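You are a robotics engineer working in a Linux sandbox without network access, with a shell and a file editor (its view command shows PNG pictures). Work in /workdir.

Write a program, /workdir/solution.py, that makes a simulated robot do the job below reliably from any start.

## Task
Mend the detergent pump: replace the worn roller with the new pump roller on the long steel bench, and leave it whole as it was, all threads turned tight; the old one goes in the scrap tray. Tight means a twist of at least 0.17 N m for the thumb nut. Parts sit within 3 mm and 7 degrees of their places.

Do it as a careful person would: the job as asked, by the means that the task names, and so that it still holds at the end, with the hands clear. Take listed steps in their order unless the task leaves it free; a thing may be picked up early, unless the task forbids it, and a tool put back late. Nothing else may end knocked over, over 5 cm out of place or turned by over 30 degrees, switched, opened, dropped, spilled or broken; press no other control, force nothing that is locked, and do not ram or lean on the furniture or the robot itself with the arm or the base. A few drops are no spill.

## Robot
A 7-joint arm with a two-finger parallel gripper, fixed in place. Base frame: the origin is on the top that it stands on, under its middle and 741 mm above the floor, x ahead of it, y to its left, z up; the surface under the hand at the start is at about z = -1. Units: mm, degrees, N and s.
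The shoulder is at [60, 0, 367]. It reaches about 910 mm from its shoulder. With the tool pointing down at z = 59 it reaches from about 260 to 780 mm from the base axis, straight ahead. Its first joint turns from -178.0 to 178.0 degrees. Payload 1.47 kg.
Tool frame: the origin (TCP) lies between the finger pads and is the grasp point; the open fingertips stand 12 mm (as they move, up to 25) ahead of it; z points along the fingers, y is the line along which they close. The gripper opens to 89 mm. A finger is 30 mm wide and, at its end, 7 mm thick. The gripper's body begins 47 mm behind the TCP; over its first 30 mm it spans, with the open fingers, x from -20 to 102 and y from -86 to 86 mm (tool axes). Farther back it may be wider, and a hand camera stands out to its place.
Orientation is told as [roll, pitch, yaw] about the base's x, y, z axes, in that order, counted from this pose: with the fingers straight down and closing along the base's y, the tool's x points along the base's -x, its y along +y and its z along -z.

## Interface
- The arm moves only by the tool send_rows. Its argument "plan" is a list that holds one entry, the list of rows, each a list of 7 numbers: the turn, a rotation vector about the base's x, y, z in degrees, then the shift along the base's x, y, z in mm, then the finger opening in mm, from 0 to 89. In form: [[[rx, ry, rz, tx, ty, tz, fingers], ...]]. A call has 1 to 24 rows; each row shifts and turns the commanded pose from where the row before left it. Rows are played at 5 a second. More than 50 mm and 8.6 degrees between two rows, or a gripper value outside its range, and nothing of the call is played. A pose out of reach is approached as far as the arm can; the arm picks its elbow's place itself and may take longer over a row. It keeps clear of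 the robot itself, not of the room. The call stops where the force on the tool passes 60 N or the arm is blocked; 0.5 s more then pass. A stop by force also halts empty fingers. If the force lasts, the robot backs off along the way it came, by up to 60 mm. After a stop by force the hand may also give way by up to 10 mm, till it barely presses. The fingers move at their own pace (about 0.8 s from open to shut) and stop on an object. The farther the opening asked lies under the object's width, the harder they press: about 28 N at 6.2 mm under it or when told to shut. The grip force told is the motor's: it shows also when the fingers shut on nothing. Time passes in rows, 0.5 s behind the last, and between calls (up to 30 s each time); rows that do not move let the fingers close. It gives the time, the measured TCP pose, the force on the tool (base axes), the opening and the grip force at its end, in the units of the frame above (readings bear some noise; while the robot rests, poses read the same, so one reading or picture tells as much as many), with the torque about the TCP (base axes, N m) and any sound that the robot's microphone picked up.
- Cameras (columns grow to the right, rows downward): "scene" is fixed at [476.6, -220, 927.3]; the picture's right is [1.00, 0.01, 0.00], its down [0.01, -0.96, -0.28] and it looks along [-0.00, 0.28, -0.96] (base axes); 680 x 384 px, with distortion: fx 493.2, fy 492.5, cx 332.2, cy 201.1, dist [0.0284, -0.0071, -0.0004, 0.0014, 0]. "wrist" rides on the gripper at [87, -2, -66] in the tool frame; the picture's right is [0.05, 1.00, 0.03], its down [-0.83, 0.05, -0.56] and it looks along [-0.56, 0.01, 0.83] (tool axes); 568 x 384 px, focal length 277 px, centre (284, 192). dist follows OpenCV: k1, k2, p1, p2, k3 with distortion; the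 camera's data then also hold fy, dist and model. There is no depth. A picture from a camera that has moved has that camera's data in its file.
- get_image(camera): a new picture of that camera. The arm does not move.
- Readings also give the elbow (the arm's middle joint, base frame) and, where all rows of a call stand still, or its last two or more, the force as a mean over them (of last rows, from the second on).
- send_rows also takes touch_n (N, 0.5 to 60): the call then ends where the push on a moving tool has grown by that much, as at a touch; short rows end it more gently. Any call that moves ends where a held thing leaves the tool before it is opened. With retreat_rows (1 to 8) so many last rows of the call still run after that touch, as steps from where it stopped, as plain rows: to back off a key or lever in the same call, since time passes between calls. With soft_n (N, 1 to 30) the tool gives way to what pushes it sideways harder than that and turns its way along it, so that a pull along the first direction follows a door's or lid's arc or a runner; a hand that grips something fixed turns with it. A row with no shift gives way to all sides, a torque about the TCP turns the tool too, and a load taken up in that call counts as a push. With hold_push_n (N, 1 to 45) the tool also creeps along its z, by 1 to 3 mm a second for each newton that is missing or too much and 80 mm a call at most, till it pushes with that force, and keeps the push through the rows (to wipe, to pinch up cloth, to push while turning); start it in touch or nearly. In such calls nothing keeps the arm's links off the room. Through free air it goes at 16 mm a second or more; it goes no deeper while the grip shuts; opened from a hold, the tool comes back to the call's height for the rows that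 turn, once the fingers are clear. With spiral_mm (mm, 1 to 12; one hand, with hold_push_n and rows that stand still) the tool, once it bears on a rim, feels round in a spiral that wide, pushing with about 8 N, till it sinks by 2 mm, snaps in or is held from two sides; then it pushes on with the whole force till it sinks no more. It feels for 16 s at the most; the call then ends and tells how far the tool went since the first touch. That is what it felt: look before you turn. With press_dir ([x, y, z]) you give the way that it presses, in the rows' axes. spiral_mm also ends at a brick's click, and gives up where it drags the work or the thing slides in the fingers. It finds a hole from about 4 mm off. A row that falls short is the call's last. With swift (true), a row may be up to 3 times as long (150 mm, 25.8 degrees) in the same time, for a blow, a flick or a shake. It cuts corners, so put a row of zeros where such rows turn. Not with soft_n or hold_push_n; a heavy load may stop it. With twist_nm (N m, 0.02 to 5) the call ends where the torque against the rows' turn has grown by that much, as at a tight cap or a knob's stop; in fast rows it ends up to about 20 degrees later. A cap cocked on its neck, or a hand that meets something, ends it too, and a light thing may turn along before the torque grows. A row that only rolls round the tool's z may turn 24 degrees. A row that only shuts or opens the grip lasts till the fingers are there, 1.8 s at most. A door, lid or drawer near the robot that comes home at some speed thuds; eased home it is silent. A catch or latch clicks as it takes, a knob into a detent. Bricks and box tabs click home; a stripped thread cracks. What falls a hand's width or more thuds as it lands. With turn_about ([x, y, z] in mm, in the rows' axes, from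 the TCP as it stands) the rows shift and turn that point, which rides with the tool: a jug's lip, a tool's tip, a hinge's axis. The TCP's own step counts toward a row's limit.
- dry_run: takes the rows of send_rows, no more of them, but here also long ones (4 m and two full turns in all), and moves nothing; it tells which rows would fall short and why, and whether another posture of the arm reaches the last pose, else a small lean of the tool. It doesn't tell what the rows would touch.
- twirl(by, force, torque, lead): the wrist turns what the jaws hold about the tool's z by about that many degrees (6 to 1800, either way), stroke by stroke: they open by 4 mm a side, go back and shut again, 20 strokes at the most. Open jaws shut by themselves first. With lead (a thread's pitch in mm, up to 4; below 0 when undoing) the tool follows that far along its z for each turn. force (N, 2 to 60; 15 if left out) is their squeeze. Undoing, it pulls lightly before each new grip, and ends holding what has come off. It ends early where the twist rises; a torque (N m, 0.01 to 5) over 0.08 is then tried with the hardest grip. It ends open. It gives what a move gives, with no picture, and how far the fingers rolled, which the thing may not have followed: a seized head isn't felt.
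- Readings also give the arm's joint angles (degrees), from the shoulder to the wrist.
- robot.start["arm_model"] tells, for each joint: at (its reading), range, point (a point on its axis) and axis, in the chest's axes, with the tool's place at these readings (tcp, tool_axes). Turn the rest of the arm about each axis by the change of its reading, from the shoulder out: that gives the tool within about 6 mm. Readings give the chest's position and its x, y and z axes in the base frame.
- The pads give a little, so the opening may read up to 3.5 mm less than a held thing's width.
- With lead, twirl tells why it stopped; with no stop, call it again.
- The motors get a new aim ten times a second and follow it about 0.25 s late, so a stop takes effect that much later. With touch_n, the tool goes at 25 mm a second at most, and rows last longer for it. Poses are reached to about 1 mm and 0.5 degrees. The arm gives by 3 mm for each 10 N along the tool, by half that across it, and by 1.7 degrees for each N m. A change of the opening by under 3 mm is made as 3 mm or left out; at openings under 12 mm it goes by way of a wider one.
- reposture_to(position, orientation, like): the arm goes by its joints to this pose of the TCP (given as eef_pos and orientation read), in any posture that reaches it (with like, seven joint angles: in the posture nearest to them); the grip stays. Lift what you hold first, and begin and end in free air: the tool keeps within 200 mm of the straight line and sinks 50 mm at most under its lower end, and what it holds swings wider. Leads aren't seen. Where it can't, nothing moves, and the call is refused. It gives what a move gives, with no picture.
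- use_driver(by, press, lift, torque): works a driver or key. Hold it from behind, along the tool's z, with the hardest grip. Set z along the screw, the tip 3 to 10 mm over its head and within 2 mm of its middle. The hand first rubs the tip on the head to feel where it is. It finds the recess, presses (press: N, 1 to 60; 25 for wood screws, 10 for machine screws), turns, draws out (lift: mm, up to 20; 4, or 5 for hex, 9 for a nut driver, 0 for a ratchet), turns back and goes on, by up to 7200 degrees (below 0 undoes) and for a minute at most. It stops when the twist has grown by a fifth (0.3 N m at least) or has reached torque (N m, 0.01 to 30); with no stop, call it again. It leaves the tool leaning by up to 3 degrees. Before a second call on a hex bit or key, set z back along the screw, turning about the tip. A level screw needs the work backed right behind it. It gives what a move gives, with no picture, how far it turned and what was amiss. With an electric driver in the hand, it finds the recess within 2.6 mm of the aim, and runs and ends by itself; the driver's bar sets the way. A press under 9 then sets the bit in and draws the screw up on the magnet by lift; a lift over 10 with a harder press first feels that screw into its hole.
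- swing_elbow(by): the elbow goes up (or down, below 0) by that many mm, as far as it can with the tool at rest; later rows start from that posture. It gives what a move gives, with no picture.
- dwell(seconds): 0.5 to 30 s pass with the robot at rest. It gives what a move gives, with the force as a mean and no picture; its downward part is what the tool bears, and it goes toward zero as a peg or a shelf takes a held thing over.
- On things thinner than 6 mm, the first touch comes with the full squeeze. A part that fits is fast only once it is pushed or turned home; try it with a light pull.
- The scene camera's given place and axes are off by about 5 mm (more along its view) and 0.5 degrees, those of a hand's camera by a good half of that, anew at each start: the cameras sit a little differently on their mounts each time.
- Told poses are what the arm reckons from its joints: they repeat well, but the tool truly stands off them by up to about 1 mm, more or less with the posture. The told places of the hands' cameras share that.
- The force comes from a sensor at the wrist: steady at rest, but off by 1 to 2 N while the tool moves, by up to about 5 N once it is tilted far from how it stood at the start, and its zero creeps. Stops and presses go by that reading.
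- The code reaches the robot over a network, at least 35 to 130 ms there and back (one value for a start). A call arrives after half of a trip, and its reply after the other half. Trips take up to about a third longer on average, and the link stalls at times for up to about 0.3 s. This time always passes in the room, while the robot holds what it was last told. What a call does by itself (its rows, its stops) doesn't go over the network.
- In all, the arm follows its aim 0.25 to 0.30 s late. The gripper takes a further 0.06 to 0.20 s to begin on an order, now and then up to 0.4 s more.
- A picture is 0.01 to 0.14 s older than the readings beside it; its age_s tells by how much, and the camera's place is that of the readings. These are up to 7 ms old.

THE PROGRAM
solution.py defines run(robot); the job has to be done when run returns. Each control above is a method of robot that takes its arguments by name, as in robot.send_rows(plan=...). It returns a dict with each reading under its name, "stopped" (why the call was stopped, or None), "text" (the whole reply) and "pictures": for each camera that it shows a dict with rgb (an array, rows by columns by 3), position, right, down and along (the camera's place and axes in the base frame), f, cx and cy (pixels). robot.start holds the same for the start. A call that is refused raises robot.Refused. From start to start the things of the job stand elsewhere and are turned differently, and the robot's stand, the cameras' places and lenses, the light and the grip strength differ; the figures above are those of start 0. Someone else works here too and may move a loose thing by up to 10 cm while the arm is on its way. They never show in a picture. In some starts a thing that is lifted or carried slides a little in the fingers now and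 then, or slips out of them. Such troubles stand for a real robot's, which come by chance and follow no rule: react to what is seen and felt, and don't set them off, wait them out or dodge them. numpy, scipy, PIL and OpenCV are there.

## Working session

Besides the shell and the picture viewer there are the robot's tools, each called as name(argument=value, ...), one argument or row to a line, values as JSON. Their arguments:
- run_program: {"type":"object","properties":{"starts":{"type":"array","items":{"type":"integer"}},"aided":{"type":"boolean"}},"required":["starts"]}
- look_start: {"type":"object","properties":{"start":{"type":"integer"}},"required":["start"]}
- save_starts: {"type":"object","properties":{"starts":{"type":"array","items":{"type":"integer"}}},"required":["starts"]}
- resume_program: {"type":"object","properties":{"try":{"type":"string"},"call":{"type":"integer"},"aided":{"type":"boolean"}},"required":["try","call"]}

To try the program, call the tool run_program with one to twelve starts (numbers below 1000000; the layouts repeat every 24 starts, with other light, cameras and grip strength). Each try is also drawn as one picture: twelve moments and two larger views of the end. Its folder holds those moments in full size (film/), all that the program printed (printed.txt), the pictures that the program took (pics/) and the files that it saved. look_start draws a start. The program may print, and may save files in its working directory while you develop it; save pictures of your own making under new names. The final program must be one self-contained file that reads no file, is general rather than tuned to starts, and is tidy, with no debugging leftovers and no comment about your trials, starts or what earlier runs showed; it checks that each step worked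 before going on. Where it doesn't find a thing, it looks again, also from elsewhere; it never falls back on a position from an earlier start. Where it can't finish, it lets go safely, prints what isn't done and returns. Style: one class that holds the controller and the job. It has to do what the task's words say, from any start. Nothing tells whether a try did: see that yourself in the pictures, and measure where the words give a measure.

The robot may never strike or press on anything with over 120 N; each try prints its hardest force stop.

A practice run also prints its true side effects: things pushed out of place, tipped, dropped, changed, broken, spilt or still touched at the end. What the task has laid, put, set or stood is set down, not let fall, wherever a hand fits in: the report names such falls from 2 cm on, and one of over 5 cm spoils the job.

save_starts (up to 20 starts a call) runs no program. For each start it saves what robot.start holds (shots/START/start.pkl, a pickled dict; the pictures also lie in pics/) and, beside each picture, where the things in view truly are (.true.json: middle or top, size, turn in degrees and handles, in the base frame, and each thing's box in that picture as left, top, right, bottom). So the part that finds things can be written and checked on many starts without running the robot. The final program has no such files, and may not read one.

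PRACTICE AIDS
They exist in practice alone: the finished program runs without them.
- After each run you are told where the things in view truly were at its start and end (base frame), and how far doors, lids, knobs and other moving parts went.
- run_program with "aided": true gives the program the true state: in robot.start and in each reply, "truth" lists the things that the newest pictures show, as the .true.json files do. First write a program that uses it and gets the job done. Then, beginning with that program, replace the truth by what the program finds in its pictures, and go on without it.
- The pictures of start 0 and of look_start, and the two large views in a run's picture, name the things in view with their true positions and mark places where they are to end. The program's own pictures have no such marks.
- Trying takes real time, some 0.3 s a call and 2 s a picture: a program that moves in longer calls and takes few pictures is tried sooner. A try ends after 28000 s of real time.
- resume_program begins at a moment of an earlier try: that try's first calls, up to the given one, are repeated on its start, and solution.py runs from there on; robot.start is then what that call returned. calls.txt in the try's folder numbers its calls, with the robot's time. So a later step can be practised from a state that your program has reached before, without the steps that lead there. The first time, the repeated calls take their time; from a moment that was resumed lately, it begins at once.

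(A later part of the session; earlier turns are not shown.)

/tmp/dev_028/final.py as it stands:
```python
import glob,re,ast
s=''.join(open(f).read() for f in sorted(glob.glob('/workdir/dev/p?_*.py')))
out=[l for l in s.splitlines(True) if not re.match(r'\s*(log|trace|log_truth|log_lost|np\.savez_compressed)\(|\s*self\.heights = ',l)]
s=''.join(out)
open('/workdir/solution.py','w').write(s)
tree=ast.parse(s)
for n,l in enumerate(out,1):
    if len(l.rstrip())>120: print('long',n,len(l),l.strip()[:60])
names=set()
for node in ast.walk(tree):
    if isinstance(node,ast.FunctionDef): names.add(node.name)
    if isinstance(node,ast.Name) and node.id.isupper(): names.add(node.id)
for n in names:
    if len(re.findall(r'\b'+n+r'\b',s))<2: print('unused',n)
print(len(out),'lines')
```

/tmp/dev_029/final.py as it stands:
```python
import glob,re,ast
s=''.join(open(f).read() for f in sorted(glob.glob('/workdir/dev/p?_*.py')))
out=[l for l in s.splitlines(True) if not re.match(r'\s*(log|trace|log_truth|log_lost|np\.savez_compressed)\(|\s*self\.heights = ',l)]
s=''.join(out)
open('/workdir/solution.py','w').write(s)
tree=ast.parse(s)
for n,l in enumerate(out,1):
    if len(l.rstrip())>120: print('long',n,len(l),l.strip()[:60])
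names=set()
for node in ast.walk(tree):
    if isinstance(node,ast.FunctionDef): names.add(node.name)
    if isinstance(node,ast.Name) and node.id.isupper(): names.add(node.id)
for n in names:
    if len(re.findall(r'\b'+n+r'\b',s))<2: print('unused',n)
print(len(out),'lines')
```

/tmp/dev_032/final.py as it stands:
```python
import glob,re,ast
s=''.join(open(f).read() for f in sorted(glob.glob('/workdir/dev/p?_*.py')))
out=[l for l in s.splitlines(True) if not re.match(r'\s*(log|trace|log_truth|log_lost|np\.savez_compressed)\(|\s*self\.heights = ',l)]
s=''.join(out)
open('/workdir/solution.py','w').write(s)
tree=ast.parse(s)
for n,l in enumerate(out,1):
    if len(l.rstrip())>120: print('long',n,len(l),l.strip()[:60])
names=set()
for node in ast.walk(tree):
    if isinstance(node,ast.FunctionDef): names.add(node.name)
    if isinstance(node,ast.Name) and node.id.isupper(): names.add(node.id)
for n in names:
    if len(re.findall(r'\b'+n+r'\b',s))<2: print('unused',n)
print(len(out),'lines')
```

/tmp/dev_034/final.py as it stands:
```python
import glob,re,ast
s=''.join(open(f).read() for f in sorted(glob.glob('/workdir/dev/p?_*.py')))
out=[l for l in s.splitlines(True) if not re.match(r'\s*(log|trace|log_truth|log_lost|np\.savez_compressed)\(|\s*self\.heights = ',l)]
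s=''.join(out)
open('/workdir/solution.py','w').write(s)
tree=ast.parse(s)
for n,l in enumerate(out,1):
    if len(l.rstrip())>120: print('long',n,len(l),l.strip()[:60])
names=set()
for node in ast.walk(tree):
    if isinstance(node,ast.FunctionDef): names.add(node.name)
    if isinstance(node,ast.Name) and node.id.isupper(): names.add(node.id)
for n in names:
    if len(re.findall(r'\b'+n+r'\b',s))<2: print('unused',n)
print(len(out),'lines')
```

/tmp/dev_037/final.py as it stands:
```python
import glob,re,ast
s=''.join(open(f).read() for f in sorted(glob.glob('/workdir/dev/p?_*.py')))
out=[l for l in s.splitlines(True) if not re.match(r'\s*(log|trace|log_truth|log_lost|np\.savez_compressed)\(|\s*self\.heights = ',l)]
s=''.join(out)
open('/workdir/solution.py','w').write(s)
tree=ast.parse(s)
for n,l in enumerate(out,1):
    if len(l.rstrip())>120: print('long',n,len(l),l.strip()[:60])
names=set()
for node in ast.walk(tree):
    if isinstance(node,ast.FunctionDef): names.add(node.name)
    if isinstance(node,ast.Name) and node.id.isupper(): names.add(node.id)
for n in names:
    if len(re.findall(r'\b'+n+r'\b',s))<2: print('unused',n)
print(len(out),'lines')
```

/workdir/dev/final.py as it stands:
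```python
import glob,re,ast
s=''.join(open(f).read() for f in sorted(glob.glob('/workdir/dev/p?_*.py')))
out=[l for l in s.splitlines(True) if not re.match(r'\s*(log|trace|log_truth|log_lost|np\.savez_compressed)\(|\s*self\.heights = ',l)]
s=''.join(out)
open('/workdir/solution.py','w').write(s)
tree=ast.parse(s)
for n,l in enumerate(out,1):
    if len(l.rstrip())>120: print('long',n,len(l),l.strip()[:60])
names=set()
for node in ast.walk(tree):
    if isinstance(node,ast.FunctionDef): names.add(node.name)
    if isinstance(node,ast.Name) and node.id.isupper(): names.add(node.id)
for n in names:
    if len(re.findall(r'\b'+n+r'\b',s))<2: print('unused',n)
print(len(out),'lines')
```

```bash
cd /workdir && python3 dev/final.py; grep -E "MISHAP|REPOST" runs/045_*/log.txt | cut -c1-200; grep -H closed runs/045_*/log.txt | awk 'NR%3==0' | cut -c1-170; sed -n 1,7p runs/045_start48004/trace.txt | cut -c1-220; md5sum solution.py
```

```text
unused __init__
1636 lines
runs/045_start48004/log.txt:REPOSTURE 43.3 [92.5, 23.3, 43.3, 87.8, -16.4, 75.4, -42.3] @1
runs/045_start48004/log.txt:REPOSTURE 42.4 [88.6, 12.5, 4.3, 89.4, -1.2, 78.2, -49.5] @34
runs/045_start96000/log.txt:REPOSTURE -47.7 [15.8, -13.2, -11.5, 129.1, -2.8, 63.9, -174.2] @2
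runs/045_start96007/log.txt:REPOSTURE -65.5 [38.6, -17.7, -40.3, 129.3, -12.7, 64.7, -175.0] @3
runs/045_start96007/log.txt:REPOSTURE -57.5 [-25.8, 24.0, -13.4, 84.5, 5.5, 72.1, -3.4] @8
runs/045_start96023/log.txt:REPOSTURE -115.4 [-58.2, -20.2, 46.8, 127.5, 15.8, 67.4, 160.5] @2
runs/045_start96023/log.txt:REPOSTURE 51.4 [6.7, 5.1, 4.4, 109.4, -0.4, 65.4, 0.4] @6
runs/045_start96024/log.txt:REPOSTURE 45.1 [-25.5, 0.6, 45.1, 104.4, -0.4, 75.3, -48.3] @34
runs/045_start96060/log.txt:REPOSTURE 64.0 [-46.5, -16.4, 31.1, 125.2, 8.8, 69.2, 160.4] @2
runs/045_start96060/log.txt:REPOSTURE 69.2 [22.0, 16.2, 13.5, 95.4, -4.1, 69.1, 2.9] @7
runs/045_start96064/log.txt:REPOSTURE -114.0 [-57.7, -21.3, 50.7, 128.6, 17.7, 66.2, 163.7] @3
runs/045_start96064/log.txt:REPOSTURE 51.8 [35.5, -2.1, 7.7, 117.9, 0.3, 64.3, -0.3] @9
runs/045_start96065/log.txt:REPOSTURE -70.5 [44.7, -10.0, -24.8, 125.3, -4.6, 63.7, -157.7] @3
runs/045_start96071/log.txt:REPOSTURE 65.0 [-47.7, -15.7, 31.7, 126.3, 8.7, 67.5, 159.4] @2
runs/045_start96071/log.txt:REPOSTURE 52.6 [13.4, 18.7, 5.8, 81.0, -2.1, 80.4, -49.5] @33
runs/045_start96103/log.txt:REPOSTURE 67.0 [-46.6, -13.7, 24.0, 128.8, 6.1, 63.7, 153.9] @3
runs/045_start96119/log.txt:REPOSTURE 108.3 [50.7, -13.1, -50.3, 124.3, -11.0, 64.4, -173.9] @3
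runs/045_start96119/log.txt:REPOSTURE -43.6 [10.8, 5.6, -1.2, 109.0, 0.3, 65.0, -0.4] @7
runs/045_start48003/log.txt:closed 0.88 [159.16, 594.92, -1.71] 45.87 1.0328 [-5.08, 0.54, -3.27, -0.25, 0.38, -0.14] [1.08, 0.82] @59
runs/045_start48004/log.txt:closed 0.88 [102.03, 467.64, -6.04] 73.24 0.9604 [-1.2, 0.54, -8.75, 0.19, 0.1, -0.07] [1.49, 0.2] @62
runs/045_start96000/log.txt:closed 0.86 [478.91, 75.64, -0.68] 338.32 0.9898 [-2.34, -0.04, -2.39, -0.11, -0.04, 0.27] [1.02, 0.99] @60
runs/045_start96007/log.txt:closed 0.87 [534.12, -350.61, -7.84] 295.15 1.0103 [0.14, 1.63, -6.42, -0.36, -0.33, 0.33] [1.65, 1.49] @63
runs/045_start96023/log.txt:closed 0.84 [552.21, 96.31, -6.59] -4.33 1.0117 [1.74, 2.24, 0.92, -0.15, 0.17, -0.41] [1.63, 0.34] @61
runs/045_start96024/log.txt:closed 0.87 [479.69, 76.12, -0.37] 338.31 0.9916 [-0.71, 2.34, -5.0, 0.08, -0.29, 0.09] [1.19, 1.06] @62
runs/045_start96060/log.txt:closed 0.8 [508.49, 314.74, -7.54] 14.23 1.0249 [0.94, 0.56, -5.47, 0.11, 0.12, -0.0] [1.57, -0.04] @62
runs/045_start96064/log.txt:closed 0.81 [394.61, 306.49, -4.1] 4.08 1.0327 [0.9, -1.07, -3.1, 0.03, 0.19, -0.0] [0.26, 1.65] @64
runs/045_start96065/log.txt:closed 0.88 [246.41, 496.64, -1.91] 55.4 1.0237 [-2.53, -1.73, -0.39, 0.07, -0.02, 0.07] [0.21, 1.29] @62
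runs/045_start96071/log.txt:closed 0.84 [553.56, 97.44, -4.48] 355.97 1.0107 [-1.23, -0.76, 4.09, -0.08, -0.11, 0.46] [1.89, 0.09] @61
runs/045_start96103/log.txt:closed 0.87 [535.13, -349.87, -7.02] 295.46 1.002 [2.95, 3.04, 1.44, -0.11, 0.11, -0.4] [1.61, 1.61] @61
runs/045_start96119/log.txt:closed 0.87 [552.01, 96.15, -6.92] 355.78 1.0129 [1.02, 0.94, 4.51, 0.09, 0.04, -0.13] [1.31, 0.21] @62
1 pic [-282.3, 452.9, 359.4] [0.1, -0.1, -0.1] 88.7
REPOSTURE 43.3 [92.5, 23.3, 43.3, 87.8, -16.4, 75.4, -42.3] @1
2 t4 n3 [-14.0, 132.9, 38.4, -24.4] 89  > [-149.8, 491.8, 335.2] e [-0.4, 0.5, 0.2] o [-0.2, 0.0, -14.1] F [0.0, -0.1, -0.5] T 0.0 g 88.7 j [78, 15, 40, 100, -10, 68, -46] 
3 t6 n3 [-14.0, 130.4, 2.8, 0.0] 89  > [-19.6, 494.1, 335.9] e [-0.6, 0.0, 0.9] o [-0.1, 0.1, -28.3] F [0.3, 0.1, 0.1] T -0.01 g 88.7 j [66, 7, 34, 109, -4, 66, -50] 
4 t9 n9 [-66.8, 119.0, -29.1, 0.0] 89  > [100.2, 466.1, 335.1] e [0.2, 1.1, 0.1] o [-0.1, 0.2, -95.1] F [-0.2, 0.2, -0.3] T -0.01 g 88.7 j [58, -1, 27, 116, 1, 64, 0] 
5 t9 n1 [0.0, 0.0, 0.0, 0.0] 89  > [100.0, 465.2, 335.1] e [0.0, 0.2, 0.1] o [-0.1, 0.2, -95.0] F [-0.1, 0.0, 0.0] T 0.0 g 88.7 j [58, -1, 27, 117, 1, 64, 0] 
6 pic [100.0, 465.2, 335.1] [-0.1, 0.2, -95.0] 88.7
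8aef7405309ed6d41161e3fc28d580e8  solution.py
```

run_program(
  starts=[48003,48004,48012,48013,48014,48015,48016,48017,48018,48019,48020,48021],
)

```text
start 48003: the program ran to its end; ended at 740 s after 513 calls; force stops 0; side effects: none; picture: runs/046_start48003/film.png
truly, at the start (base frame, mm): pump roller middle [154.0, 572.0, 57.0], turned 46.0 degrees; pump roller middle [240.0, 428.0, 10.0], turned 179.0 degrees; pump roller middle [143.0, 612.0, 57.0], turned 46.0 degrees; roller retainer middle [156.0, 599.0, 78.0], turned 46.0 degrees; pump cover middle [160.0, 595.0, 77.0], turned 46.0 degrees; thumb nut middle [117.0, 551.0, 105.0], turned -94.0 degrees; thumb nut middle [203.0, 639.0, 105.0], turned 108.0 degrees; worn roller middle [183.0, 602.0, 57.0], turned 46.0 degrees; scrap tray top [246.0, 731.0, 2.0], turned -171.0 degrees; pivot pin middle [-41.0, 442.0, 4.0], turned -35.0 degrees; draw lever middle [5.0, 342.0, 30.0], turned 40.0 degrees; draw lever middle [-79.0, 413.0, 30.0], turned 50.0 degrees; detergent pump middle [168.0, 588.0, 50.0], turned 46.0 degrees; leaflet middle [-3.0, 707.0, 130.0], turned 55.0 degrees; draw lever middle [-149.0, 444.0, 30.0], turned 55.0 degrees; drip tray middle [-37.0, 222.0, 8.0], turned 50.0 degrees
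truly, at the end (base frame, mm): pump roller middle [155.0, 571.0, 57.0], turned 46.0 degrees; pump roller middle [184.0, 601.0, 57.0], turned 151.0 degrees; pump roller middle [144.0, 611.0, 57.0], turned 46.0 degrees; roller retainer middle [157.0, 599.0, 78.0], turned 46.0 degrees; pump cover middle [162.0, 594.0, 77.0], turned 46.0 degrees; thumb nut middle [118.0, 550.0, 104.0], turned 114.0 degrees; thumb nut middle [204.0, 639.0, 104.0], turned 62.0 degrees; worn roller middle [252.0, 736.0, 14.0], turned 26.0 degrees; scrap tray top [247.0, 731.0, 2.0], turned -171.0 degrees; detergent pump middle [169.0, 587.0, 50.0], turned 46.0 degrees; leaflet middle [-3.0, 707.0, 130.0], turned 55.0 degrees; scrap tray middle [247.0, 731.0, 12.0], turned -171.0 degrees; pizza box left back ear middle [338.0, 790.0, -1.0], turned to 0.0 degrees (shut 90.0, open 0.0); pizza box left lid wing middle [255.0, 858.0, -1.0], turned to 0.0 degrees (shut 90.0, open 0.0); pizza box left side middle [426.0, 728.0, -1.0], turned to 0.0 degrees (shut 90.0, open 0.0); pivot pin middle [-41.0, 442.0, 4.0], turned -35.0 degrees
truly, parts that move: pizza box left back ear turns from 90 (shut) to 0 (open) degrees: 0 at the start, 0 to 0 on the way, 0 at the end; pizza box left lid wing turns from 90 (shut) to 0 (open) degrees: 0 at the start, 0 to 0 on the way, 0 at the end; pizza box left side turns from 90 (shut) to 0 (open) degrees: 0 at the start, 0 to 0 on the way, 0 at the end; pizza box left front ear turns from 90 (shut) to 0 (open) degrees: 0 at the start, 0 to 0 on the way, 0 at the end; pizza box front wall turns from 90 (shut) to 0 (open) degrees: -0 at the start, -0 to -0 on the way, -0 at the end; pizza box back wall turns from 90 (shut) to 0 (open) degrees: -0 at the start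, -0 to -0 on the way, -0 at the end; pizza box lid turns from 90 (shut) to 0 (open) degrees: 0 at the start, 0 to 0 on the way, 0 at the end; pizza box wall top turns from 90 (shut) to 0 (open) degrees: 0 at the start, 0 to 0 on the way, 0 at the end

start 48004: the program ran to its end; ended at 845 s after 535 calls; force stops 0; side effects: none; picture: runs/046_start48004/film.png
truly, at the start (base frame, mm): pump roller middle [107.0, 446.0, 49.0], turned 73.0 degrees; pump roller middle [54.0, 285.0, 4.0], turned 69.0 degrees; pump roller middle [80.0, 474.0, 49.0], turned 73.0 degrees; roller retainer middle [96.0, 470.0, 68.0], turned 73.0 degrees; pump cover middle [102.0, 468.0, 67.0], turned 73.0 degrees; thumb nut middle [85.0, 413.0, 92.0], turned 73.0 degrees; thumb nut middle [118.0, 523.0, 94.0], turned -76.0 degrees; worn roller middle [118.0, 483.0, 49.0], turned 73.0 degrees; scrap tray top [147.0, 603.0, -3.0], turned -127.0 degrees; draw lever middle [-268.0, 328.0, 25.0], turned 69.0 degrees; leaflet middle [-464.0, 298.0, 125.0], turned 56.0 degrees; leaflet middle [-98.0, 595.0, 125.0], turned 56.0 degrees; draw lever middle [-188.0, 280.0, 25.0], turned 64.0 degrees; ice cream tap middle [-260.0, 162.0, 57.0], turned 62.0 degrees; pivot pin middle [-131.0, 328.0, 0.0], turned -34.0 degrees; draw lever middle [-114.0, 234.0, 25.0], turned 47.0 degrees
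truly, at the end (base frame, mm): pump roller middle [110.0, 447.0, 49.0], turned 70.0 degrees; pump roller middle [122.0, 483.0, 49.0], turned 57.0 degrees; pump roller middle [85.0, 475.0, 49.0], turned 72.0 degrees; roller retainer middle [100.0, 470.0, 68.0], turned 72.0 degrees; pump cover middle [106.0, 468.0, 67.0], turned 72.0 degrees; thumb nut middle [88.0, 413.0, 92.0], turned 122.0 degrees; thumb nut middle [123.0, 523.0, 92.0], turned -43.0 degrees; worn roller middle [148.0, 603.0, 8.0], turned 72.0 degrees; scrap tray top [147.0, 603.0, -3.0], turned -127.0 degrees; carbon cartridge middle [257.0, 388.0, 106.0], turned -75.0 degrees; detergent pump middle [115.0, 465.0, 41.0], turned 72.0 degrees; leaflet middle [-98.0, 595.0, 125.0], turned 56.0 degrees; scrap tray middle [147.0, 603.0, 7.0], turned -127.0 degrees; pizza box left back ear middle [241.0, 684.0, -6.0], turned to 0.0 degrees (shut 90.0, open 0.0); pizza box left lid wing middle [157.0, 750.0, -6.0], turned to 0.0 degrees (shut 90.0, open 0.0); pizza box left side middle [330.0, 624.0, -6.0], turned to 0.0 degrees (shut 90.0, open 0.0)
truly, parts that move: pizza box left back ear turns from 90 (shut) to 0 (open) degrees: 0 at the start, 0 to 0 on the way, 0 at the end; pizza box left side turns from 90 (shut) to 0 (open) degrees: 0 at the start, 0 to 0 on the way, 0 at the end; pizza box left front ear turns from 90 (shut) to 0 (open) degrees: 0 at the start, 0 to 0 on the way, 0 at the end; pizza box left lid wing turns from 90 (shut) to 0 (open) degrees: 0 at the start, 0 to 0 on the way, 0 at the end; pizza box back wall turns from 90 (shut) to 0 (open) degrees: -0 at the start, -0 to -0 on the way, -0 at the end; pizza box lid turns from 90 (shut) to 0 (open) degrees: 0 at the start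, 0 to 0 on the way, 0 at the end

start 48012: the program ran to its end; ended at 779 s after 510 calls; force stops 0; side effects: none; picture: runs/046_start48012/film.png
truly, at the start (base frame, mm): pump roller middle [491.0, 298.0, 50.0], turned 14.0 degrees; pump roller middle [479.0, 190.0, 3.0], turned -138.0 degrees; pump roller middle [503.0, 338.0, 50.0], turned 14.0 degrees; roller retainer middle [507.0, 320.0, 70.0], turned 14.0 degrees; pump cover middle [508.0, 315.0, 69.0], turned 14.0 degrees; thumb nut middle [449.0, 300.0, 97.0], turned 14.0 degrees; thumb nut middle [568.0, 329.0, 98.0], turned -134.0 degrees; worn roller middle [531.0, 308.0, 50.0], turned 14.0 degrees; scrap tray top [656.0, 350.0, -5.0], turned 15.0 degrees; draw lever middle [205.0, 311.0, 23.0], turned 18.0 degrees; pivot pin middle [256.0, 373.0, -3.0], turned -82.0 degrees; draw lever middle [176.0, 399.0, 23.0], turned 33.0 degrees; ice cream tap middle [37.0, 357.0, 59.0], turned 7.0 degrees; draw lever middle [194.0, 474.0, 23.0], turned 33.0 degrees; drip tray middle [66.0, 209.0, 1.0], turned 8.0 degrees; detergent pump middle [511.0, 304.0, 43.0], turned 14.0 degrees
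truly, at the end (base frame, mm): pump roller middle [492.0, 297.0, 50.0], turned 14.0 degrees; pump roller middle [532.0, 307.0, 50.0], turned -89.0 degrees; pump roller middle [503.0, 337.0, 50.0], turned 13.0 degrees; roller retainer middle [508.0, 320.0, 70.0], turned 14.0 degrees; pump cover middle [509.0, 314.0, 69.0], turned 14.0 degrees; thumb nut middle [449.0, 299.0, 97.0], turned 13.0 degrees; thumb nut middle [568.0, 328.0, 97.0], turned 73.0 degrees; worn roller middle [657.0, 350.0, 7.0], turned 30.0 degrees; scrap tray top [657.0, 350.0, -5.0], turned 15.0 degrees; detergent pump middle [511.0, 303.0, 43.0], turned 14.0 degrees; leaflet middle [478.0, 524.0, 124.0], turned 8.0 degrees; scrap tray middle [657.0, 350.0, 5.0], turned 15.0 degrees; pizza box left back ear middle [768.0, 329.0, -8.0], turned to 0.0 degrees (shut 90.0, open 0.0); pizza box left lid wing middle [763.0, 436.0, -8.0], turned to 0.0 degrees (shut 90.0, open 0.0); tumbler middle [635.0, 60.0, 37.0], turned -120.0 degrees; pizza box left side middle [782.0, 223.0, -8.0], turned to 0.0 degrees (shut 90.0, open 0.0)
truly, parts that move: pizza box left back ear turns from 90 (shut) to 0 (open) degrees: 0 at the start, 0 to 0 on the way, 0 at the end; pizza box left lid wing turns from 90 (shut) to 0 (open) degrees: 0 at the start, 0 to 0 on the way, 0 at the end; pizza box left side turns from 90 (shut) to 0 (open) degrees: 0 at the start, 0 to 0 on the way, 0 at the end; pizza box left front ear turns from 90 (shut) to 0 (open) degrees: 0 at the start, 0 to 0 on the way, 0 at the end; pizza box back wall turns from 90 (shut) to 0 (open) degrees: -0 at the start, -0 to -0 on the way, -0 at the end; pizza box lid turns from 90 (shut) to 0 (open) degrees: 0 at the start, 0 to 0 on the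 way, 0 at the end

start 48013: the program ran to its end; ended at 851 s after 548 calls; force stops 0; side effects: none; picture: runs/046_start48013/film.png
truly, at the start (base frame, mm): pump roller middle [220.0, 470.0, 48.0], turned 52.0 degrees; pump roller middle [152.0, 293.0, 4.0], turned -73.0 degrees; pump roller middle [206.0, 506.0, 48.0], turned 52.0 degrees; roller retainer middle [219.0, 496.0, 67.0], turned 52.0 degrees; pump cover middle [223.0, 492.0, 66.0], turned 52.0 degrees; thumb nut middle [188.0, 447.0, 93.0], turned -22.0 degrees; thumb nut middle [259.0, 538.0, 92.0], turned 52.0 degrees; worn roller middle [244.0, 501.0, 48.0], turned 52.0 degrees; scrap tray top [302.0, 624.0, -3.0], turned 40.0 degrees; carbon cartridge middle [336.0, 306.0, 106.0], turned -121.0 degrees; detergent pump middle [231.0, 486.0, 41.0], turned 52.0 degrees
truly, at the end (base frame, mm): pump roller middle [221.0, 467.0, 48.0], turned 51.0 degrees; pump roller middle [245.0, 497.0, 48.0], turned -74.0 degrees; pump roller middle [207.0, 502.0, 48.0], turned 51.0 degrees; roller retainer middle [220.0, 492.0, 67.0], turned 51.0 degrees; pump cover middle [224.0, 489.0, 66.0], turned 51.0 degrees; thumb nut middle [188.0, 444.0, 92.0], turned 129.0 degrees; thumb nut middle [260.0, 533.0, 92.0], turned 107.0 degrees; worn roller middle [302.0, 624.0, 8.0], turned 59.0 degrees; scrap tray top [302.0, 624.0, -3.0], turned 40.0 degrees; detergent pump middle [232.0, 482.0, 41.0], turned 51.0 degrees; carbon cartridge middle [336.0, 306.0, 106.0], turned -121.0 degrees; leaflet middle [62.0, 663.0, 125.0], turned 44.0 degrees; scrap tray middle [302.0, 624.0, 7.0], turned 40.0 degrees; pizza box left back ear middle [412.0, 677.0, -6.0], turned to 0.0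 degrees (shut 90.0, open 0.0); pizza box left side middle [486.0, 599.0, -6.0], turned to 0.0 degrees (shut 90.0, open 0.0); pizza box left lid wing middle [344.0, 760.0, -6.0], turned to 0.0 degrees (shut 90.0, open 0.0)
truly, parts that move: pizza box left back ear turns from 90 (shut) to 0 (open) degrees: 0 at the start, 0 to 0 on the way, 0 at the end; pizza box left side turns from 90 (shut) to 0 (open) degrees: 0 at the start, 0 to 0 on the way, 0 at the end; pizza box left front ear turns from 90 (shut) to 0 (open) degrees: 0 at the start, 0 to 0 on the way, 0 at the end; pizza box left lid wing turns from 90 (shut) to 0 (open) degrees: 0 at the start, 0 to 0 on the way, 0 at the end; pizza box front wall turns from 90 (shut) to 0 (open) degrees: -0 at the start, -0 to -0 on the way, -0 at the end; pizza box back wall turns from 90 (shut) to 0 (open) degrees: -0 at the start, -0 to -0 on the way, -0 at the end; pizza box lid turns from 90 (shut) to 0 (open) degrees: 0 at the start, 0 to 0 on the way, 0 at the end

start 48014: the program ran to its end; ended at 774 s after 494 calls; force stops 0; side effects: none; picture: runs/046_start48014/film.png
truly, at the start (base frame, mm): pump roller middle [262.0, 386.0, 48.0], turned 19.0 degrees; pump roller middle [299.0, 399.0, 48.0], turned 19.0 degrees; pump roller middle [171.0, 305.0, 4.0], turned 52.0 degrees; roller retainer middle [275.0, 408.0, 68.0], turned 19.0 degrees; pump cover middle [277.0, 403.0, 67.0], turned 19.0 degrees; thumb nut middle [222.0, 384.0, 93.0], turned -52.0 degrees; thumb nut middle [332.0, 422.0, 94.0], turned 117.0 degrees; worn roller middle [269.0, 424.0, 48.0], turned 19.0 degrees; scrap tray top [408.0, 498.0, -4.0], turned 37.0 degrees; soda crystals tub middle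 [341.0, 155.0, 48.0], turned -66.0 degrees; carbon cartridge middle [452.0, 287.0, 105.0], turned -82.0 degrees; detergent pump middle [280.0, 393.0, 41.0], turned 19.0 degrees; draw lever middle [11.0, 272.0, 24.0], turned 39.0 degrees; scrap tray middle [408.0, 498.0, 6.0], turned 37.0 degrees; pizza box left front ear middle [636.0, 363.0, -6.0], turned to 0.0 degrees (shut 90.0, open 0.0)
truly, at the end (base frame, mm): pump roller middle [263.0, 384.0, 48.0], turned 18.0 degrees; pump roller middle [300.0, 397.0, 48.0], turned 19.0 degrees; pump roller middle [271.0, 422.0, 48.0], turned 52.0 degrees; roller retainer middle [276.0, 407.0, 68.0], turned 18.0 degrees; pump cover middle [278.0, 401.0, 67.0], turned 19.0 degrees; thumb nut middle [223.0, 382.0, 92.0], turned 11.0 degrees; thumb nut middle [333.0, 419.0, 92.0], turned -55.0 degrees; worn roller middle [408.0, 500.0, 8.0], turned 45.0 degrees; scrap tray top [408.0, 498.0, -4.0], turned 37.0 degrees; carbon cartridge middle [452.0, 287.0, 105.0], turned -82.0 degrees; detergent pump middle [281.0, 391.0, 41.0], turned 19.0 degrees; leaflet middle [174.0, 601.0, 125.0], turned 32.0 degrees; scrap tray middle [408.0, 498.0, 6.0], turned 37.0 degrees; soda crystals tub middle [341.0, 155.0, 48.0], turned -66.0 degrees; pizza box left back ear middle [520.0, 546.0, -6.0], turned to 0.0 degrees (shut 90.0, open 0.0); pizza box left side middle [577.0, 455.0, -6.0], turned to 0.0 degrees (shut 90.0, open 0.0)
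truly, parts that move: pizza box left front ear turns from 90 (shut) to 0 (open) degrees: 0 at the start, 0 to 0 on the way, 0 at the end; pizza box left back ear turns from 90 (shut) to 0 (open) degrees: 0 at the start, 0 to 0 on the way, 0 at the end; pizza box left side turns from 90 (shut) to 0 (open) degrees: 0 at the start, 0 to 0 on the way, 0 at the end; pizza box left lid wing turns from 90 (shut) to 0 (open) degrees: 0 at the start, 0 to 0 on the way, 0 at the end; pizza box back wall turns from 90 (shut) to 0 (open) degrees: -0 at the start, -0 to -0 on the way, -0 at the end

start 48015: the program ran to its end; ended at 826 s after 541 calls; force stops 0; side effects: none; picture: runs/046_start48015/film.png
truly, at the start (base frame, mm): pump roller middle [261.0, 471.0, 50.0], turned 29.0 degrees; pump roller middle [249.0, 357.0, 6.0], turned -150.0 degrees; pump roller middle [261.0, 510.0, 50.0], turned 29.0 degrees; roller retainer middle [269.0, 495.0, 69.0], turned 29.0 degrees; pump cover middle [272.0, 490.0, 68.0], turned 29.0 degrees; thumb nut middle [222.0, 462.0, 94.0], turned 29.0 degrees; thumb nut middle [322.0, 518.0, 94.0], turned -114.0 degrees; worn roller middle [294.0, 490.0, 50.0], turned 29.0 degrees; scrap tray top [366.0, 632.0, -1.0], turned -121.0 degrees; draw lever middle [-94.0, 439.0, 27.0], turned 85.0 degrees; ice cream tap middle [-144.0, 296.0, 66.0], turned 52.0 degrees; draw lever middle [-18.0, 385.0, 27.0], turned 42.0 degrees; leaflet middle [-295.0, 471.0, 127.0], turned 42.0 degrees; pivot pin middle [18.0, 425.0, 1.0], turned -45.0 degrees; draw lever middle [33.0, 341.0, 27.0], turned 44.0 degrees; leaflet middle [134.0, 665.0, 127.0], turned 42.0 degrees
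truly, at the end (base frame, mm): pump roller middle [261.0, 471.0, 50.0], turned 29.0 degrees; pump roller middle [295.0, 489.0, 50.0], turned -79.0 degrees; pump roller middle [262.0, 509.0, 50.0], turned 29.0 degrees; roller retainer middle [270.0, 494.0, 69.0], turned 29.0 degrees; pump cover middle [272.0, 490.0, 68.0], turned 29.0 degrees; thumb nut middle [222.0, 462.0, 94.0], turned -103.0 degrees; thumb nut middle [323.0, 517.0, 94.0], turned -134.0 degrees; worn roller middle [367.0, 634.0, 10.0], turned 64.0 degrees; scrap tray top [366.0, 633.0, -1.0], turned -121.0 degrees; detergent pump middle [277.0, 480.0, 43.0], turned 29.0 degrees; carbon cartridge middle [511.0, 391.0, 108.0], turned -37.0 degrees; leaflet middle [134.0, 665.0, 127.0], turned 42.0 degrees; scrap tray middle [366.0, 633.0, 9.0], turned -121.0 degrees; sediment cartridge middle [462.0, 283.0, 108.0], turned 164.0 degrees; pizza box left lid wing middle [420.0, 752.0, -4.0], turned to 0.0 degrees (shut 90.0, open 0.0); tumbler middle [312.0, 199.0, 41.0], turned -104.0 degrees
truly, parts that move: pizza box left back ear turns from 90 (shut) to 0 (open) degrees: 0 at the start, 0 to 0 on the way, 0 at the end; pizza box left side turns from 90 (shut) to 0 (open) degrees: 0 at the start, 0 to 0 on the way, 0 at the end; pizza box left front ear turns from 90 (shut) to 0 (open) degrees: 0 at the start, 0 to 0 on the way, 0 at the end; pizza box left lid wing turns from 90 (shut) to 0 (open) degrees: 0 at the start, 0 to 0 on the way, 0 at the end; pizza box back wall turns from 90 (shut) to 0 (open) degrees: -0 at the start, -0 to -0 on the way, -0 at the end; pizza box lid turns from 90 (shut) to 0 (open) degrees: 0 at the start, 0 to 0 on the way, 0 at the end; pizza box lid flap turns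 from 90 (shut) to 0 (open) degrees: 0 at the start, 0 to 0 on the way, 0 at the end

start 48016: the program ran to its end; ended at 825 s after 525 calls; force stops 0; side effects: none; picture: runs/046_start48016/film.png
truly, at the start (base frame, mm): pump roller middle [283.0, 358.0, 8.0], turned -64.0 degrees; pump roller middle [416.0, 296.0, 55.0], turned 4.0 degrees; pump roller middle [393.0, 330.0, 55.0], turned 4.0 degrees; roller retainer middle [394.0, 313.0, 76.0], turned 4.0 degrees; pump cover middle [395.0, 307.0, 75.0], turned 4.0 degrees; thumb nut middle [333.0, 302.0, 104.0], turned -132.0 degrees; thumb nut middle [456.0, 311.0, 102.0], turned 4.0 degrees; worn roller middle [375.0, 293.0, 55.0], turned 4.0 degrees; scrap tray top [560.0, 251.0, 0.0], turned 90.0 degrees; scrap tray middle [560.0, 251.0, 10.0], turned 90.0 degrees; pizza box left front ear middle [696.0, 102.0, -3.0], turned to 0.0 degrees (shut 90.0, open 0.0); detergent pump middle [395.0, 296.0, 48.0], turned 4.0 degrees; pizza box left side middle [679.0, 210.0, -3.0], turned to 0.0 degrees (shut 90.0, open 0.0)
truly, at the end (base frame, mm): pump roller middle [375.0, 293.0, 55.0], turned -95.0 degrees; pump roller middle [416.0, 296.0, 55.0], turned 4.0 degrees; pump roller middle [393.0, 330.0, 55.0], turned 4.0 degrees; roller retainer middle [395.0, 312.0, 76.0], turned 4.0 degrees; pump cover middle [396.0, 306.0, 75.0], turned 4.0 degrees; thumb nut middle [333.0, 302.0, 102.0], turned -130.0 degrees; thumb nut middle [456.0, 311.0, 102.0], turned 70.0 degrees; worn roller middle [560.0, 251.0, 12.0], turned 56.0 degrees; scrap tray top [560.0, 251.0, 0.0], turned 90.0 degrees; detergent pump middle [395.0, 295.0, 48.0], turned 4.0 degrees; leaflet middle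 [370.0, 507.0, 128.0], turned 9.0 degrees; scrap tray middle [560.0, 251.0, 10.0], turned 90.0 degrees; pizza box left back ear middle [664.0, 317.0, -3.0], turned to 0.0 degrees (shut 90.0, open 0.0); pizza box left lid wing middle [657.0, 423.0, -3.0], turned to 0.0 degrees (shut 90.0, open 0.0); pizza box left side middle [679.0, 210.0, -3.0], turned to 0.0 degrees (shut 90.0, open 0.0); pivot pin middle [151.0, 352.0, 2.0], turned -81.0 degrees
truly, parts that move: pizza box left front ear turns from 90 (shut) to 0 (open) degrees: 0 at the start, 0 to 0 on the way, 0 at the end; pizza box left side turns from 90 (shut) to 0 (open) degrees: 0 at the start, 0 to 0 on the way, 0 at the end; pizza box left back ear turns from 90 (shut) to 0 (open) degrees: 0 at the start, 0 to 0 on the way, 0 at the end; pizza box left lid wing turns from 90 (shut) to 0 (open) degrees: 0 at the start, 0 to 0 on the way, 0 at the end; pizza box lid turns from 90 (shut) to 0 (open) degrees: 0 at the start, 0 to 0 on the way, 0 at the end; pizza box front wall turns from 90 (shut) to 0 (open) degrees: -0 at the start, -0 to -0 on the way, -0 at the end; pizza box back wall turns from 90 (shut) to 0 (open) degrees: -0 at the start, -0 to -0 on the way, -0 at the end

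start 48017: the program ran to its end; ended at 920 s after 575 calls; force stops 0; side effects: none; picture: runs/046_start48017/film.png
truly, at the start (base frame, mm): pump roller middle [245.0, 473.0, 56.0], turned 56.0 degrees; pump roller middle [268.0, 507.0, 56.0], turned 56.0 degrees; pump roller middle [397.0, 473.0, 9.0], turned -102.0 degrees; roller retainer middle [242.0, 500.0, 76.0], turned 56.0 degrees; pump cover middle [247.0, 496.0, 75.0], turned 56.0 degrees; thumb nut middle [212.0, 446.0, 103.0], turned 121.0 degrees; thumb nut middle [281.0, 547.0, 102.0], turned 56.0 degrees; worn roller middle [227.0, 510.0, 56.0], turned 56.0 degrees; scrap tray top [327.0, 634.0, 1.0], turned 35.0 degrees; detergent pump middle [255.0, 490.0, 48.0], turned 56.0 degrees; carbon cartridge middle [401.0, 341.0, 110.0], turned -23.0 degrees; leaflet middle [80.0, 672.0, 130.0], turned 44.0 degrees; dish soap bottle middle [279.0, 242.0, 127.0], turned 69.0 degrees; sediment cartridge middle [524.0, 443.0, 110.0], turned -77.0 degrees; scrap tray middle [327.0, 634.0, 11.0], turned 35.0 degrees; pivot pin middle [-9.0, 418.0, 4.0], turned -46.0 degrees
truly, at the end (base frame, mm): pump roller middle [245.0, 472.0, 56.0], turned 56.0 degrees; pump roller middle [268.0, 506.0, 56.0], turned 56.0 degrees; pump roller middle [227.0, 509.0, 56.0], turned -102.0 degrees; roller retainer middle [242.0, 499.0, 76.0], turned 56.0 degrees; pump cover middle [247.0, 497.0, 75.0], turned 56.0 degrees; thumb nut middle [212.0, 445.0, 102.0], turned -26.0 degrees; thumb nut middle [281.0, 546.0, 102.0], turned 138.0 degrees; worn roller middle [326.0, 635.0, 13.0], turned 57.0 degrees; scrap tray top [327.0, 634.0, 1.0], turned 35.0 degrees; detergent pump middle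 [256.0, 490.0, 48.0], turned 56.0 degrees; carbon cartridge middle [401.0, 341.0, 110.0], turned -23.0 degrees; leaflet middle [80.0, 672.0, 130.0], turned 44.0 degrees; scrap tray middle [327.0, 634.0, 11.0], turned 35.0 degrees; sediment cartridge middle [524.0, 443.0, 110.0], turned -77.0 degrees; dish soap bottle middle [279.0, 242.0, 127.0], turned 69.0 degrees; pizza box left back ear middle [430.0, 687.0, -1.0], turned to 0.0 degrees (shut 90.0, open 0.0)
truly, parts that move: pizza box left front ear turns from 90 (shut) to 0 (open) degrees: 0 at the start, 0 to 0 on the way, 0 at the end; pizza box left side turns from 90 (shut) to 0 (open) degrees: 0 at the start, 0 to 0 on the way, 0 at the end; pizza box left back ear turns from 90 (shut) to 0 (open) degrees: 0 at the start, 0 to 0 on the way, 0 at the end; pizza box left lid wing turns from 90 (shut) to 0 (open) degrees: 0 at the start, 0 to 0 on the way, 0 at the end; pizza box back wall turns from 90 (shut) to 0 (open) degrees: -0 at the start, -0 to -0 on the way, -0 at the end; pizza box lid turns from 90 (shut) to 0 (open) degrees: 0 at the start, 0 to 0 on the way, 0 at the end

start 48018: the program ran to its end; ended at 819 s after 521 calls; force stops 0; side effects: none; picture: runs/046_start48018/film.png
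truly, at the start (base frame, mm): pump roller middle [479.0, -375.0, 52.0], turned -65.0 degrees; pump roller middle [496.0, -412.0, 52.0], turned -65.0 degrees; pump roller middle [360.0, -308.0, 4.0], turned -121.0 degrees; roller retainer middle [504.0, -386.0, 72.0], turned -65.0 degrees; pump cover middle [498.0, -389.0, 71.0], turned -65.0 degrees; thumb nut middle [473.0, -333.0, 100.0], turned 163.0 degrees; thumb nut middle [524.0, -445.0, 100.0], turned 177.0 degrees; worn roller middle [520.0, -379.0, 52.0], turned -65.0 degrees; scrap tray top [593.0, -536.0, -4.0], turned 179.0 degrees; ice cream tap middle [335.0, 42.0, 65.0], turned -57.0 degrees; draw lever middle [433.0, -103.0, 24.0], turned -65.0 degrees; draw lever middle [484.0, -58.0, 24.0], turned -56.0 degrees; pivot pin middle [441.0, -154.0, -2.0], turned -138.0 degrees; draw lever middle [345.0, -171.0, 24.0], turned -38.0 degrees; leaflet middle [542.0, 179.0, 125.0], turned -55.0 degrees; leaflet middle [712.0, -251.0, 125.0], turned -55.0 degrees
truly, at the end (base frame, mm): pump roller middle [477.0, -376.0, 52.0], turned -65.0 degrees; pump roller middle [495.0, -413.0, 52.0], turned -65.0 degrees; pump roller middle [518.0, -379.0, 52.0], turned -131.0 degrees; roller retainer middle [502.0, -387.0, 72.0], turned -65.0 degrees; pump cover middle [497.0, -390.0, 71.0], turned -65.0 degrees; thumb nut middle [471.0, -334.0, 98.0], turned -137.0 degrees; thumb nut middle [523.0, -445.0, 98.0], turned -118.0 degrees; worn roller middle [593.0, -538.0, 8.0], turned -14.0 degrees; scrap tray top [593.0, -536.0, -4.0], turned 179.0 degrees; kitchen roll middle [328.0, -552.0, 107.0], turned 157.0 degrees; detergent pump middle [487.0, -394.0, 44.0], turned -65.0 degrees; scrap tray middle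 [593.0, -536.0, 6.0], turned 179.0 degrees; leaflet middle [712.0, -251.0, 125.0], turned -55.0 degrees; sanitiser bottle middle [234.0, -390.0, 127.0], turned 1.0 degrees; pizza box left back ear middle [651.0, -617.0, -6.0], turned to 0.0 degrees (shut 90.0, open 0.0); pizza box left side middle [563.0, -679.0, -6.0], turned to 0.0 degrees (shut 90.0, open 0.0)
truly, parts that move: pizza box left back ear turns from 90 (shut) to 0 (open) degrees: 0 at the start, 0 to 0 on the way, 0 at the end; pizza box left side turns from 90 (shut) to 0 (open) degrees: 0 at the start, 0 to 0 on the way, 0 at the end; pizza box left lid wing turns from 90 (shut) to 0 (open) degrees: 0 at the start, 0 to 0 on the way, 0 at the end; pizza box left front ear turns from 90 (shut) to 0 (open) degrees: 0 at the start, 0 to 0 on the way, 0 at the end; pizza box back wall turns from 90 (shut) to 0 (open) degrees: -0 at the start, -0 to -0 on the way, -0 at the end; pizza box lid turns from 90 (shut) to 0 (open) degrees: 0 at the start, 0 to 0 on the way, 0 at the end

start 48019: the program ran to its end; ended at 754 s after 499 calls; force stops 0; side effects: none; picture: runs/046_start48019/film.png
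truly, at the start (base frame, mm): pump roller middle [342.0, 436.0, 5.0], turned -164.0 degrees; pump roller middle [295.0, 562.0, 52.0], turned 52.0 degrees; pump roller middle [255.0, 568.0, 52.0], turned 52.0 degrees; roller retainer middle [269.0, 557.0, 72.0], turned 52.0 degrees; pump cover middle [273.0, 554.0, 71.0], turned 52.0 degrees; thumb nut middle [236.0, 506.0, 99.0], turned -62.0 degrees; thumb nut middle [311.0, 601.0, 99.0], turned -123.0 degrees; worn roller middle [270.0, 530.0, 52.0], turned 52.0 degrees; scrap tray top [369.0, 684.0, -3.0], turned -67.0 degrees; pivot pin middle [42.0, 465.0, 0.0], turned -50.0 degrees; detergent pump middle [282.0, 547.0, 44.0], turned 52.0 degrees; sanitiser bottle middle [509.0, 421.0, 128.0], turned 78.0 degrees; drip tray middle [-38.0, 219.0, 3.0], turned 39.0 degrees; ice cream tap middle [-154.0, 330.0, 63.0], turned 45.0 degrees
truly, at the end (base frame, mm): pump roller middle [269.0, 529.0, 52.0], turned -145.0 degrees; pump roller middle [295.0, 560.0, 52.0], turned 52.0 degrees; pump roller middle [255.0, 567.0, 52.0], turned 51.0 degrees; roller retainer middle [268.0, 556.0, 72.0], turned 52.0 degrees; pump cover middle [273.0, 552.0, 71.0], turned 50.0 degrees; thumb nut middle [234.0, 505.0, 98.0], turned 61.0 degrees; thumb nut middle [311.0, 599.0, 98.0], turned 108.0 degrees; worn roller middle [366.0, 697.0, 9.0], turned 112.0 degrees; scrap tray top [369.0, 685.0, -3.0], turned -67.0 degrees; detergent pump middle [281.0, 545.0, 44.0], turned 51.0 degrees; leaflet middle [147.0, 712.0, 126.0], turned 40.0 degrees; scrap tray middle [369.0, 685.0, 7.0], turned -67.0 degrees; sanitiser bottle middle [509.0, 421.0, 128.0], turned 78.0 degrees; pizza box left back ear middle [497.0, 705.0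, -5.0], turned to 0.0 degrees (shut 90.0, open 0.0); pizza box left lid wing middle [435.0, 792.0, -5.0], turned to 0.0 degrees (shut 90.0, open 0.0); pizza box left side middle [567.0, 623.0, -5.0], turned to 0.0 degrees (shut 90.0, open 0.0)
truly, parts that move: pizza box left back ear turns from 90 (shut) to 0 (open) degrees: 0 at the start, 0 to 0 on the way, 0 at the end; pizza box left lid wing turns from 90 (shut) to 0 (open) degrees: 0 at the start, 0 to 0 on the way, 0 at the end; pizza box left side turns from 90 (shut) to 0 (open) degrees: 0 at the start, 0 to 0 on the way, 0 at the end; pizza box left front ear turns from 90 (shut) to 0 (open) degrees: 0 at the start, 0 to 0 on the way, 0 at the end; pizza box lid turns from 90 (shut) to 0 (open) degrees: 0 at the start, 0 to 0 on the way, 0 at the end

start 48020: the program ran to its end; ended at 752 s after 490 calls; force stops 0; side effects: none; picture: runs/046_start48020/film.png
truly, at the start (base frame, mm): pump roller middle [242.0, 221.0, 51.0], turned 14.0 degrees; pump roller middle [412.0, 357.0, 6.0], turned 123.0 degrees; pump roller middle [253.0, 258.0, 51.0], turned 15.0 degrees; roller retainer middle [257.0, 242.0, 70.0], turned 15.0 degrees; pump cover middle [258.0, 237.0, 69.0], turned 15.0 degrees; thumb nut middle [202.0, 222.0, 96.0], turned 162.0 degrees; thumb nut middle [314.0, 251.0, 95.0], turned 15.0 degrees; worn roller middle [280.0, 231.0, 51.0], turned 15.0 degrees; scrap tray top [426.0, 187.0, -1.0], turned 28.0 degrees; leaflet middle [235.0, 475.0, 127.0], turned 11.0 degrees; draw lever middle [-62.0, 392.0, 27.0], turned 23.0 degrees; pivot pin middle [48.0, 289.0, 2.0], turned -44.0 degrees; draw lever middle [-45.0, 320.0, 27.0], turned 9.0 degrees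; draw lever middle [-23.0, 257.0, 27.0], turned 3.0 degrees; detergent pump middle [261.0, 227.0, 44.0], turned 15.0 degrees; ice cream tap middle [-192.0, 293.0, 63.0], turned 5.0 degrees
truly, at the end (base frame, mm): pump roller middle [242.0, 220.0, 51.0], turned 12.0 degrees; pump roller middle [280.0, 229.0, 51.0], turned 173.0 degrees; pump roller middle [253.0, 257.0, 51.0], turned 13.0 degrees; roller retainer middle [257.0, 241.0, 70.0], turned 13.0 degrees; pump cover middle [258.0, 235.0, 69.0], turned 13.0 degrees; thumb nut middle [202.0, 222.0, 95.0], turned -59.0 degrees; thumb nut middle [314.0, 249.0, 95.0], turned -62.0 degrees; worn roller middle [427.0, 187.0, 10.0], turned 26.0 degrees; scrap tray top [426.0, 187.0, -1.0], turned 28.0 degrees; detergent pump middle [260.0, 225.0, 44.0], turned 14.0 degrees; leaflet middle [235.0, 475.0, 127.0], turned 11.0 degrees; scrap tray middle [426.0, 187.0, 9.0], turned 28.0 degrees; carbon cartridge middle [483.0, 26.0, 108.0], turned 118.0 degrees; pivot pin middle [48.0, 289.0, 2.0], turned -44.0 degrees; tumbler middle [307.0, -17.0, 41.0], turned -98.0 degrees; pizza box left back ear middle [537.0, 297.0, -4.0], turned to 0.0 degrees (shut 90.0, open 0.0)
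truly, parts that move: pizza box left back ear turns from 90 (shut) to 0 (open) degrees: 0 at the start, 0 to 0 on the way, 0 at the end; pizza box left side turns from 90 (shut) to 0 (open) degrees: 0 at the start, 0 to 0 on the way, 0 at the end; pizza box left front ear turns from 90 (shut) to 0 (open) degrees: 0 at the start, 0 to 0 on the way, 0 at the end; pizza box left lid wing turns from 90 (shut) to 0 (open) degrees: 0 at the start, 0 to 0 on the way, 0 at the end; pizza box back wall turns from 90 (shut) to 0 (open) degrees: -0 at the start, -0 to -0 on the way, -0 at the end; pizza box lid turns from 90 (shut) to 0 (open) degrees: 0 at the start, 0 to 0 on the way, 0 at the end; pizza box lid flap turns from 90 (shut) to 0 (open) degrees: 0 at the start, 0 to 0 on the way, 0 at the end; pizza box front wall turns from 90 (shut) to 0 (open) degrees: -0 at the start, -0 to -0 on the way, -0 at the end

start 48021: the program ran to its end; ended at 840 s after 535 calls; force stops 0; side effects: none; picture: runs/046_start48021/film.png
truly, at the start (base frame, mm): pump roller middle [136.0, 292.0, 10.0], turned -85.0 degrees; pump roller middle [185.0, 480.0, 55.0], turned 46.0 degrees; pump roller middle [146.0, 490.0, 55.0], turned 46.0 degrees; roller retainer middle [159.0, 478.0, 75.0], turned 46.0 degrees; pump cover middle [163.0, 474.0, 74.0], turned 46.0 degrees; thumb nut middle [122.0, 431.0, 100.0], turned 46.0 degrees; thumb nut middle [204.0, 517.0, 100.0], turned 46.0 degrees; worn roller middle [157.0, 452.0, 55.0], turned 46.0 degrees; scrap tray top [297.0, 551.0, 2.0], turned -104.0 degrees; carbon cartridge middle [306.0, 353.0, 111.0], turned 157.0 degrees; detergent pump middle [171.0, 467.0, 48.0], turned 46.0 degrees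; leaflet middle [6.0, 602.0, 131.0], turned 50.0 degrees; scrap tray middle [297.0, 551.0, 12.0], turned -104.0 degrees; pizza box left back ear middle [327.0, 675.0, 0.0], turned to 0.0 degrees (shut 90.0, open 0.0); pivot pin middle [-97.0, 365.0, 5.0], turned -37.0 degrees; pizza box left side middle [407.0, 604.0, 0.0], turned to 0.0 degrees (shut 90.0, open 0.0)
truly, at the end (base frame, mm): pump roller middle [158.0, 450.0, 55.0], turned -104.0 degrees; pump roller middle [185.0, 479.0, 55.0], turned 46.0 degrees; pump roller middle [147.0, 488.0, 55.0], turned 46.0 degrees; roller retainer middle [159.0, 476.0, 75.0], turned 46.0 degrees; pump cover middle [163.0, 473.0, 74.0], turned 46.0 degrees; thumb nut middle [122.0, 430.0, 100.0], turned -84.0 degrees; thumb nut middle [205.0, 515.0, 100.0], turned -29.0 degrees; worn roller middle [297.0, 552.0, 14.0], turned 67.0 degrees; scrap tray top [297.0, 551.0, 2.0], turned -104.0 degrees; carbon cartridge middle [306.0, 353.0, 111.0], turned 157.0 degrees; detergent pump middle [171.0, 465.0, 48.0], turned 46.0 degrees; leaflet middle [6.0, 602.0, 131.0], turned 50.0 degrees; scrap tray middle [297.0, 551.0, 12.0], turned -104.0 degrees; pizza box left back ear middle [327.0, 675.0, 0.0], turned to 0.0 degrees (shut 90.0, open 0.0); pizza box left side middle [407.0, 604.0, 0.0], turned to 0.0 degrees (shut 90.0, open 0.0); pizza box left lid wing middle [252.0, 751.0, 0.0], turned to 0.0 degrees (shut 90.0, open 0.0)
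truly, parts that move: pizza box left back ear turns from 90 (shut) to 0 (open) degrees: 0 at the start, 0 to 0 on the way, 0 at the end; pizza box left side turns from 90 (shut) to 0 (open) degrees: 0 at the start, 0 to 0 on the way, 0 at the end; pizza box left front ear turns from 90 (shut) to 0 (open) degrees: 0 at the start, 0 to 0 on the way, 0 at the end; pizza box left lid wing turns from 90 (shut) to 0 (open) degrees: 0 at the start, 0 to 0 on the way, 0 at the end; pizza box front wall turns from 90 (shut) to 0 (open) degrees: -0 at the start, -0 to -0 on the way, -0 at the end; pizza box wall top turns from 90 (shut) to 0 (open) degrees: 0 at the start, 0 to 0 on the way, 0 at the end
```

```bash
cd /workdir && cp solution.py /tmp/solution_046.py && rm -rf /tmp/dev_046 && cp -r dev /tmp/dev_046; wc -c runs/046_*/printed.txt; cat runs/046_*/printed.txt
```

```text
0 runs/046_start48003/printed.txt
0 runs/046_start48004/printed.txt
0 runs/046_start48012/printed.txt
0 runs/046_start48013/printed.txt
0 runs/046_start48014/printed.txt
0 runs/046_start48015/printed.txt
0 runs/046_start48016/printed.txt
0 runs/046_start48017/printed.txt
0 runs/046_start48018/printed.txt
0 runs/046_start48019/printed.txt
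0 runs/046_start48020/printed.txt
0 runs/046_start48021/printed.txt
0 total
```

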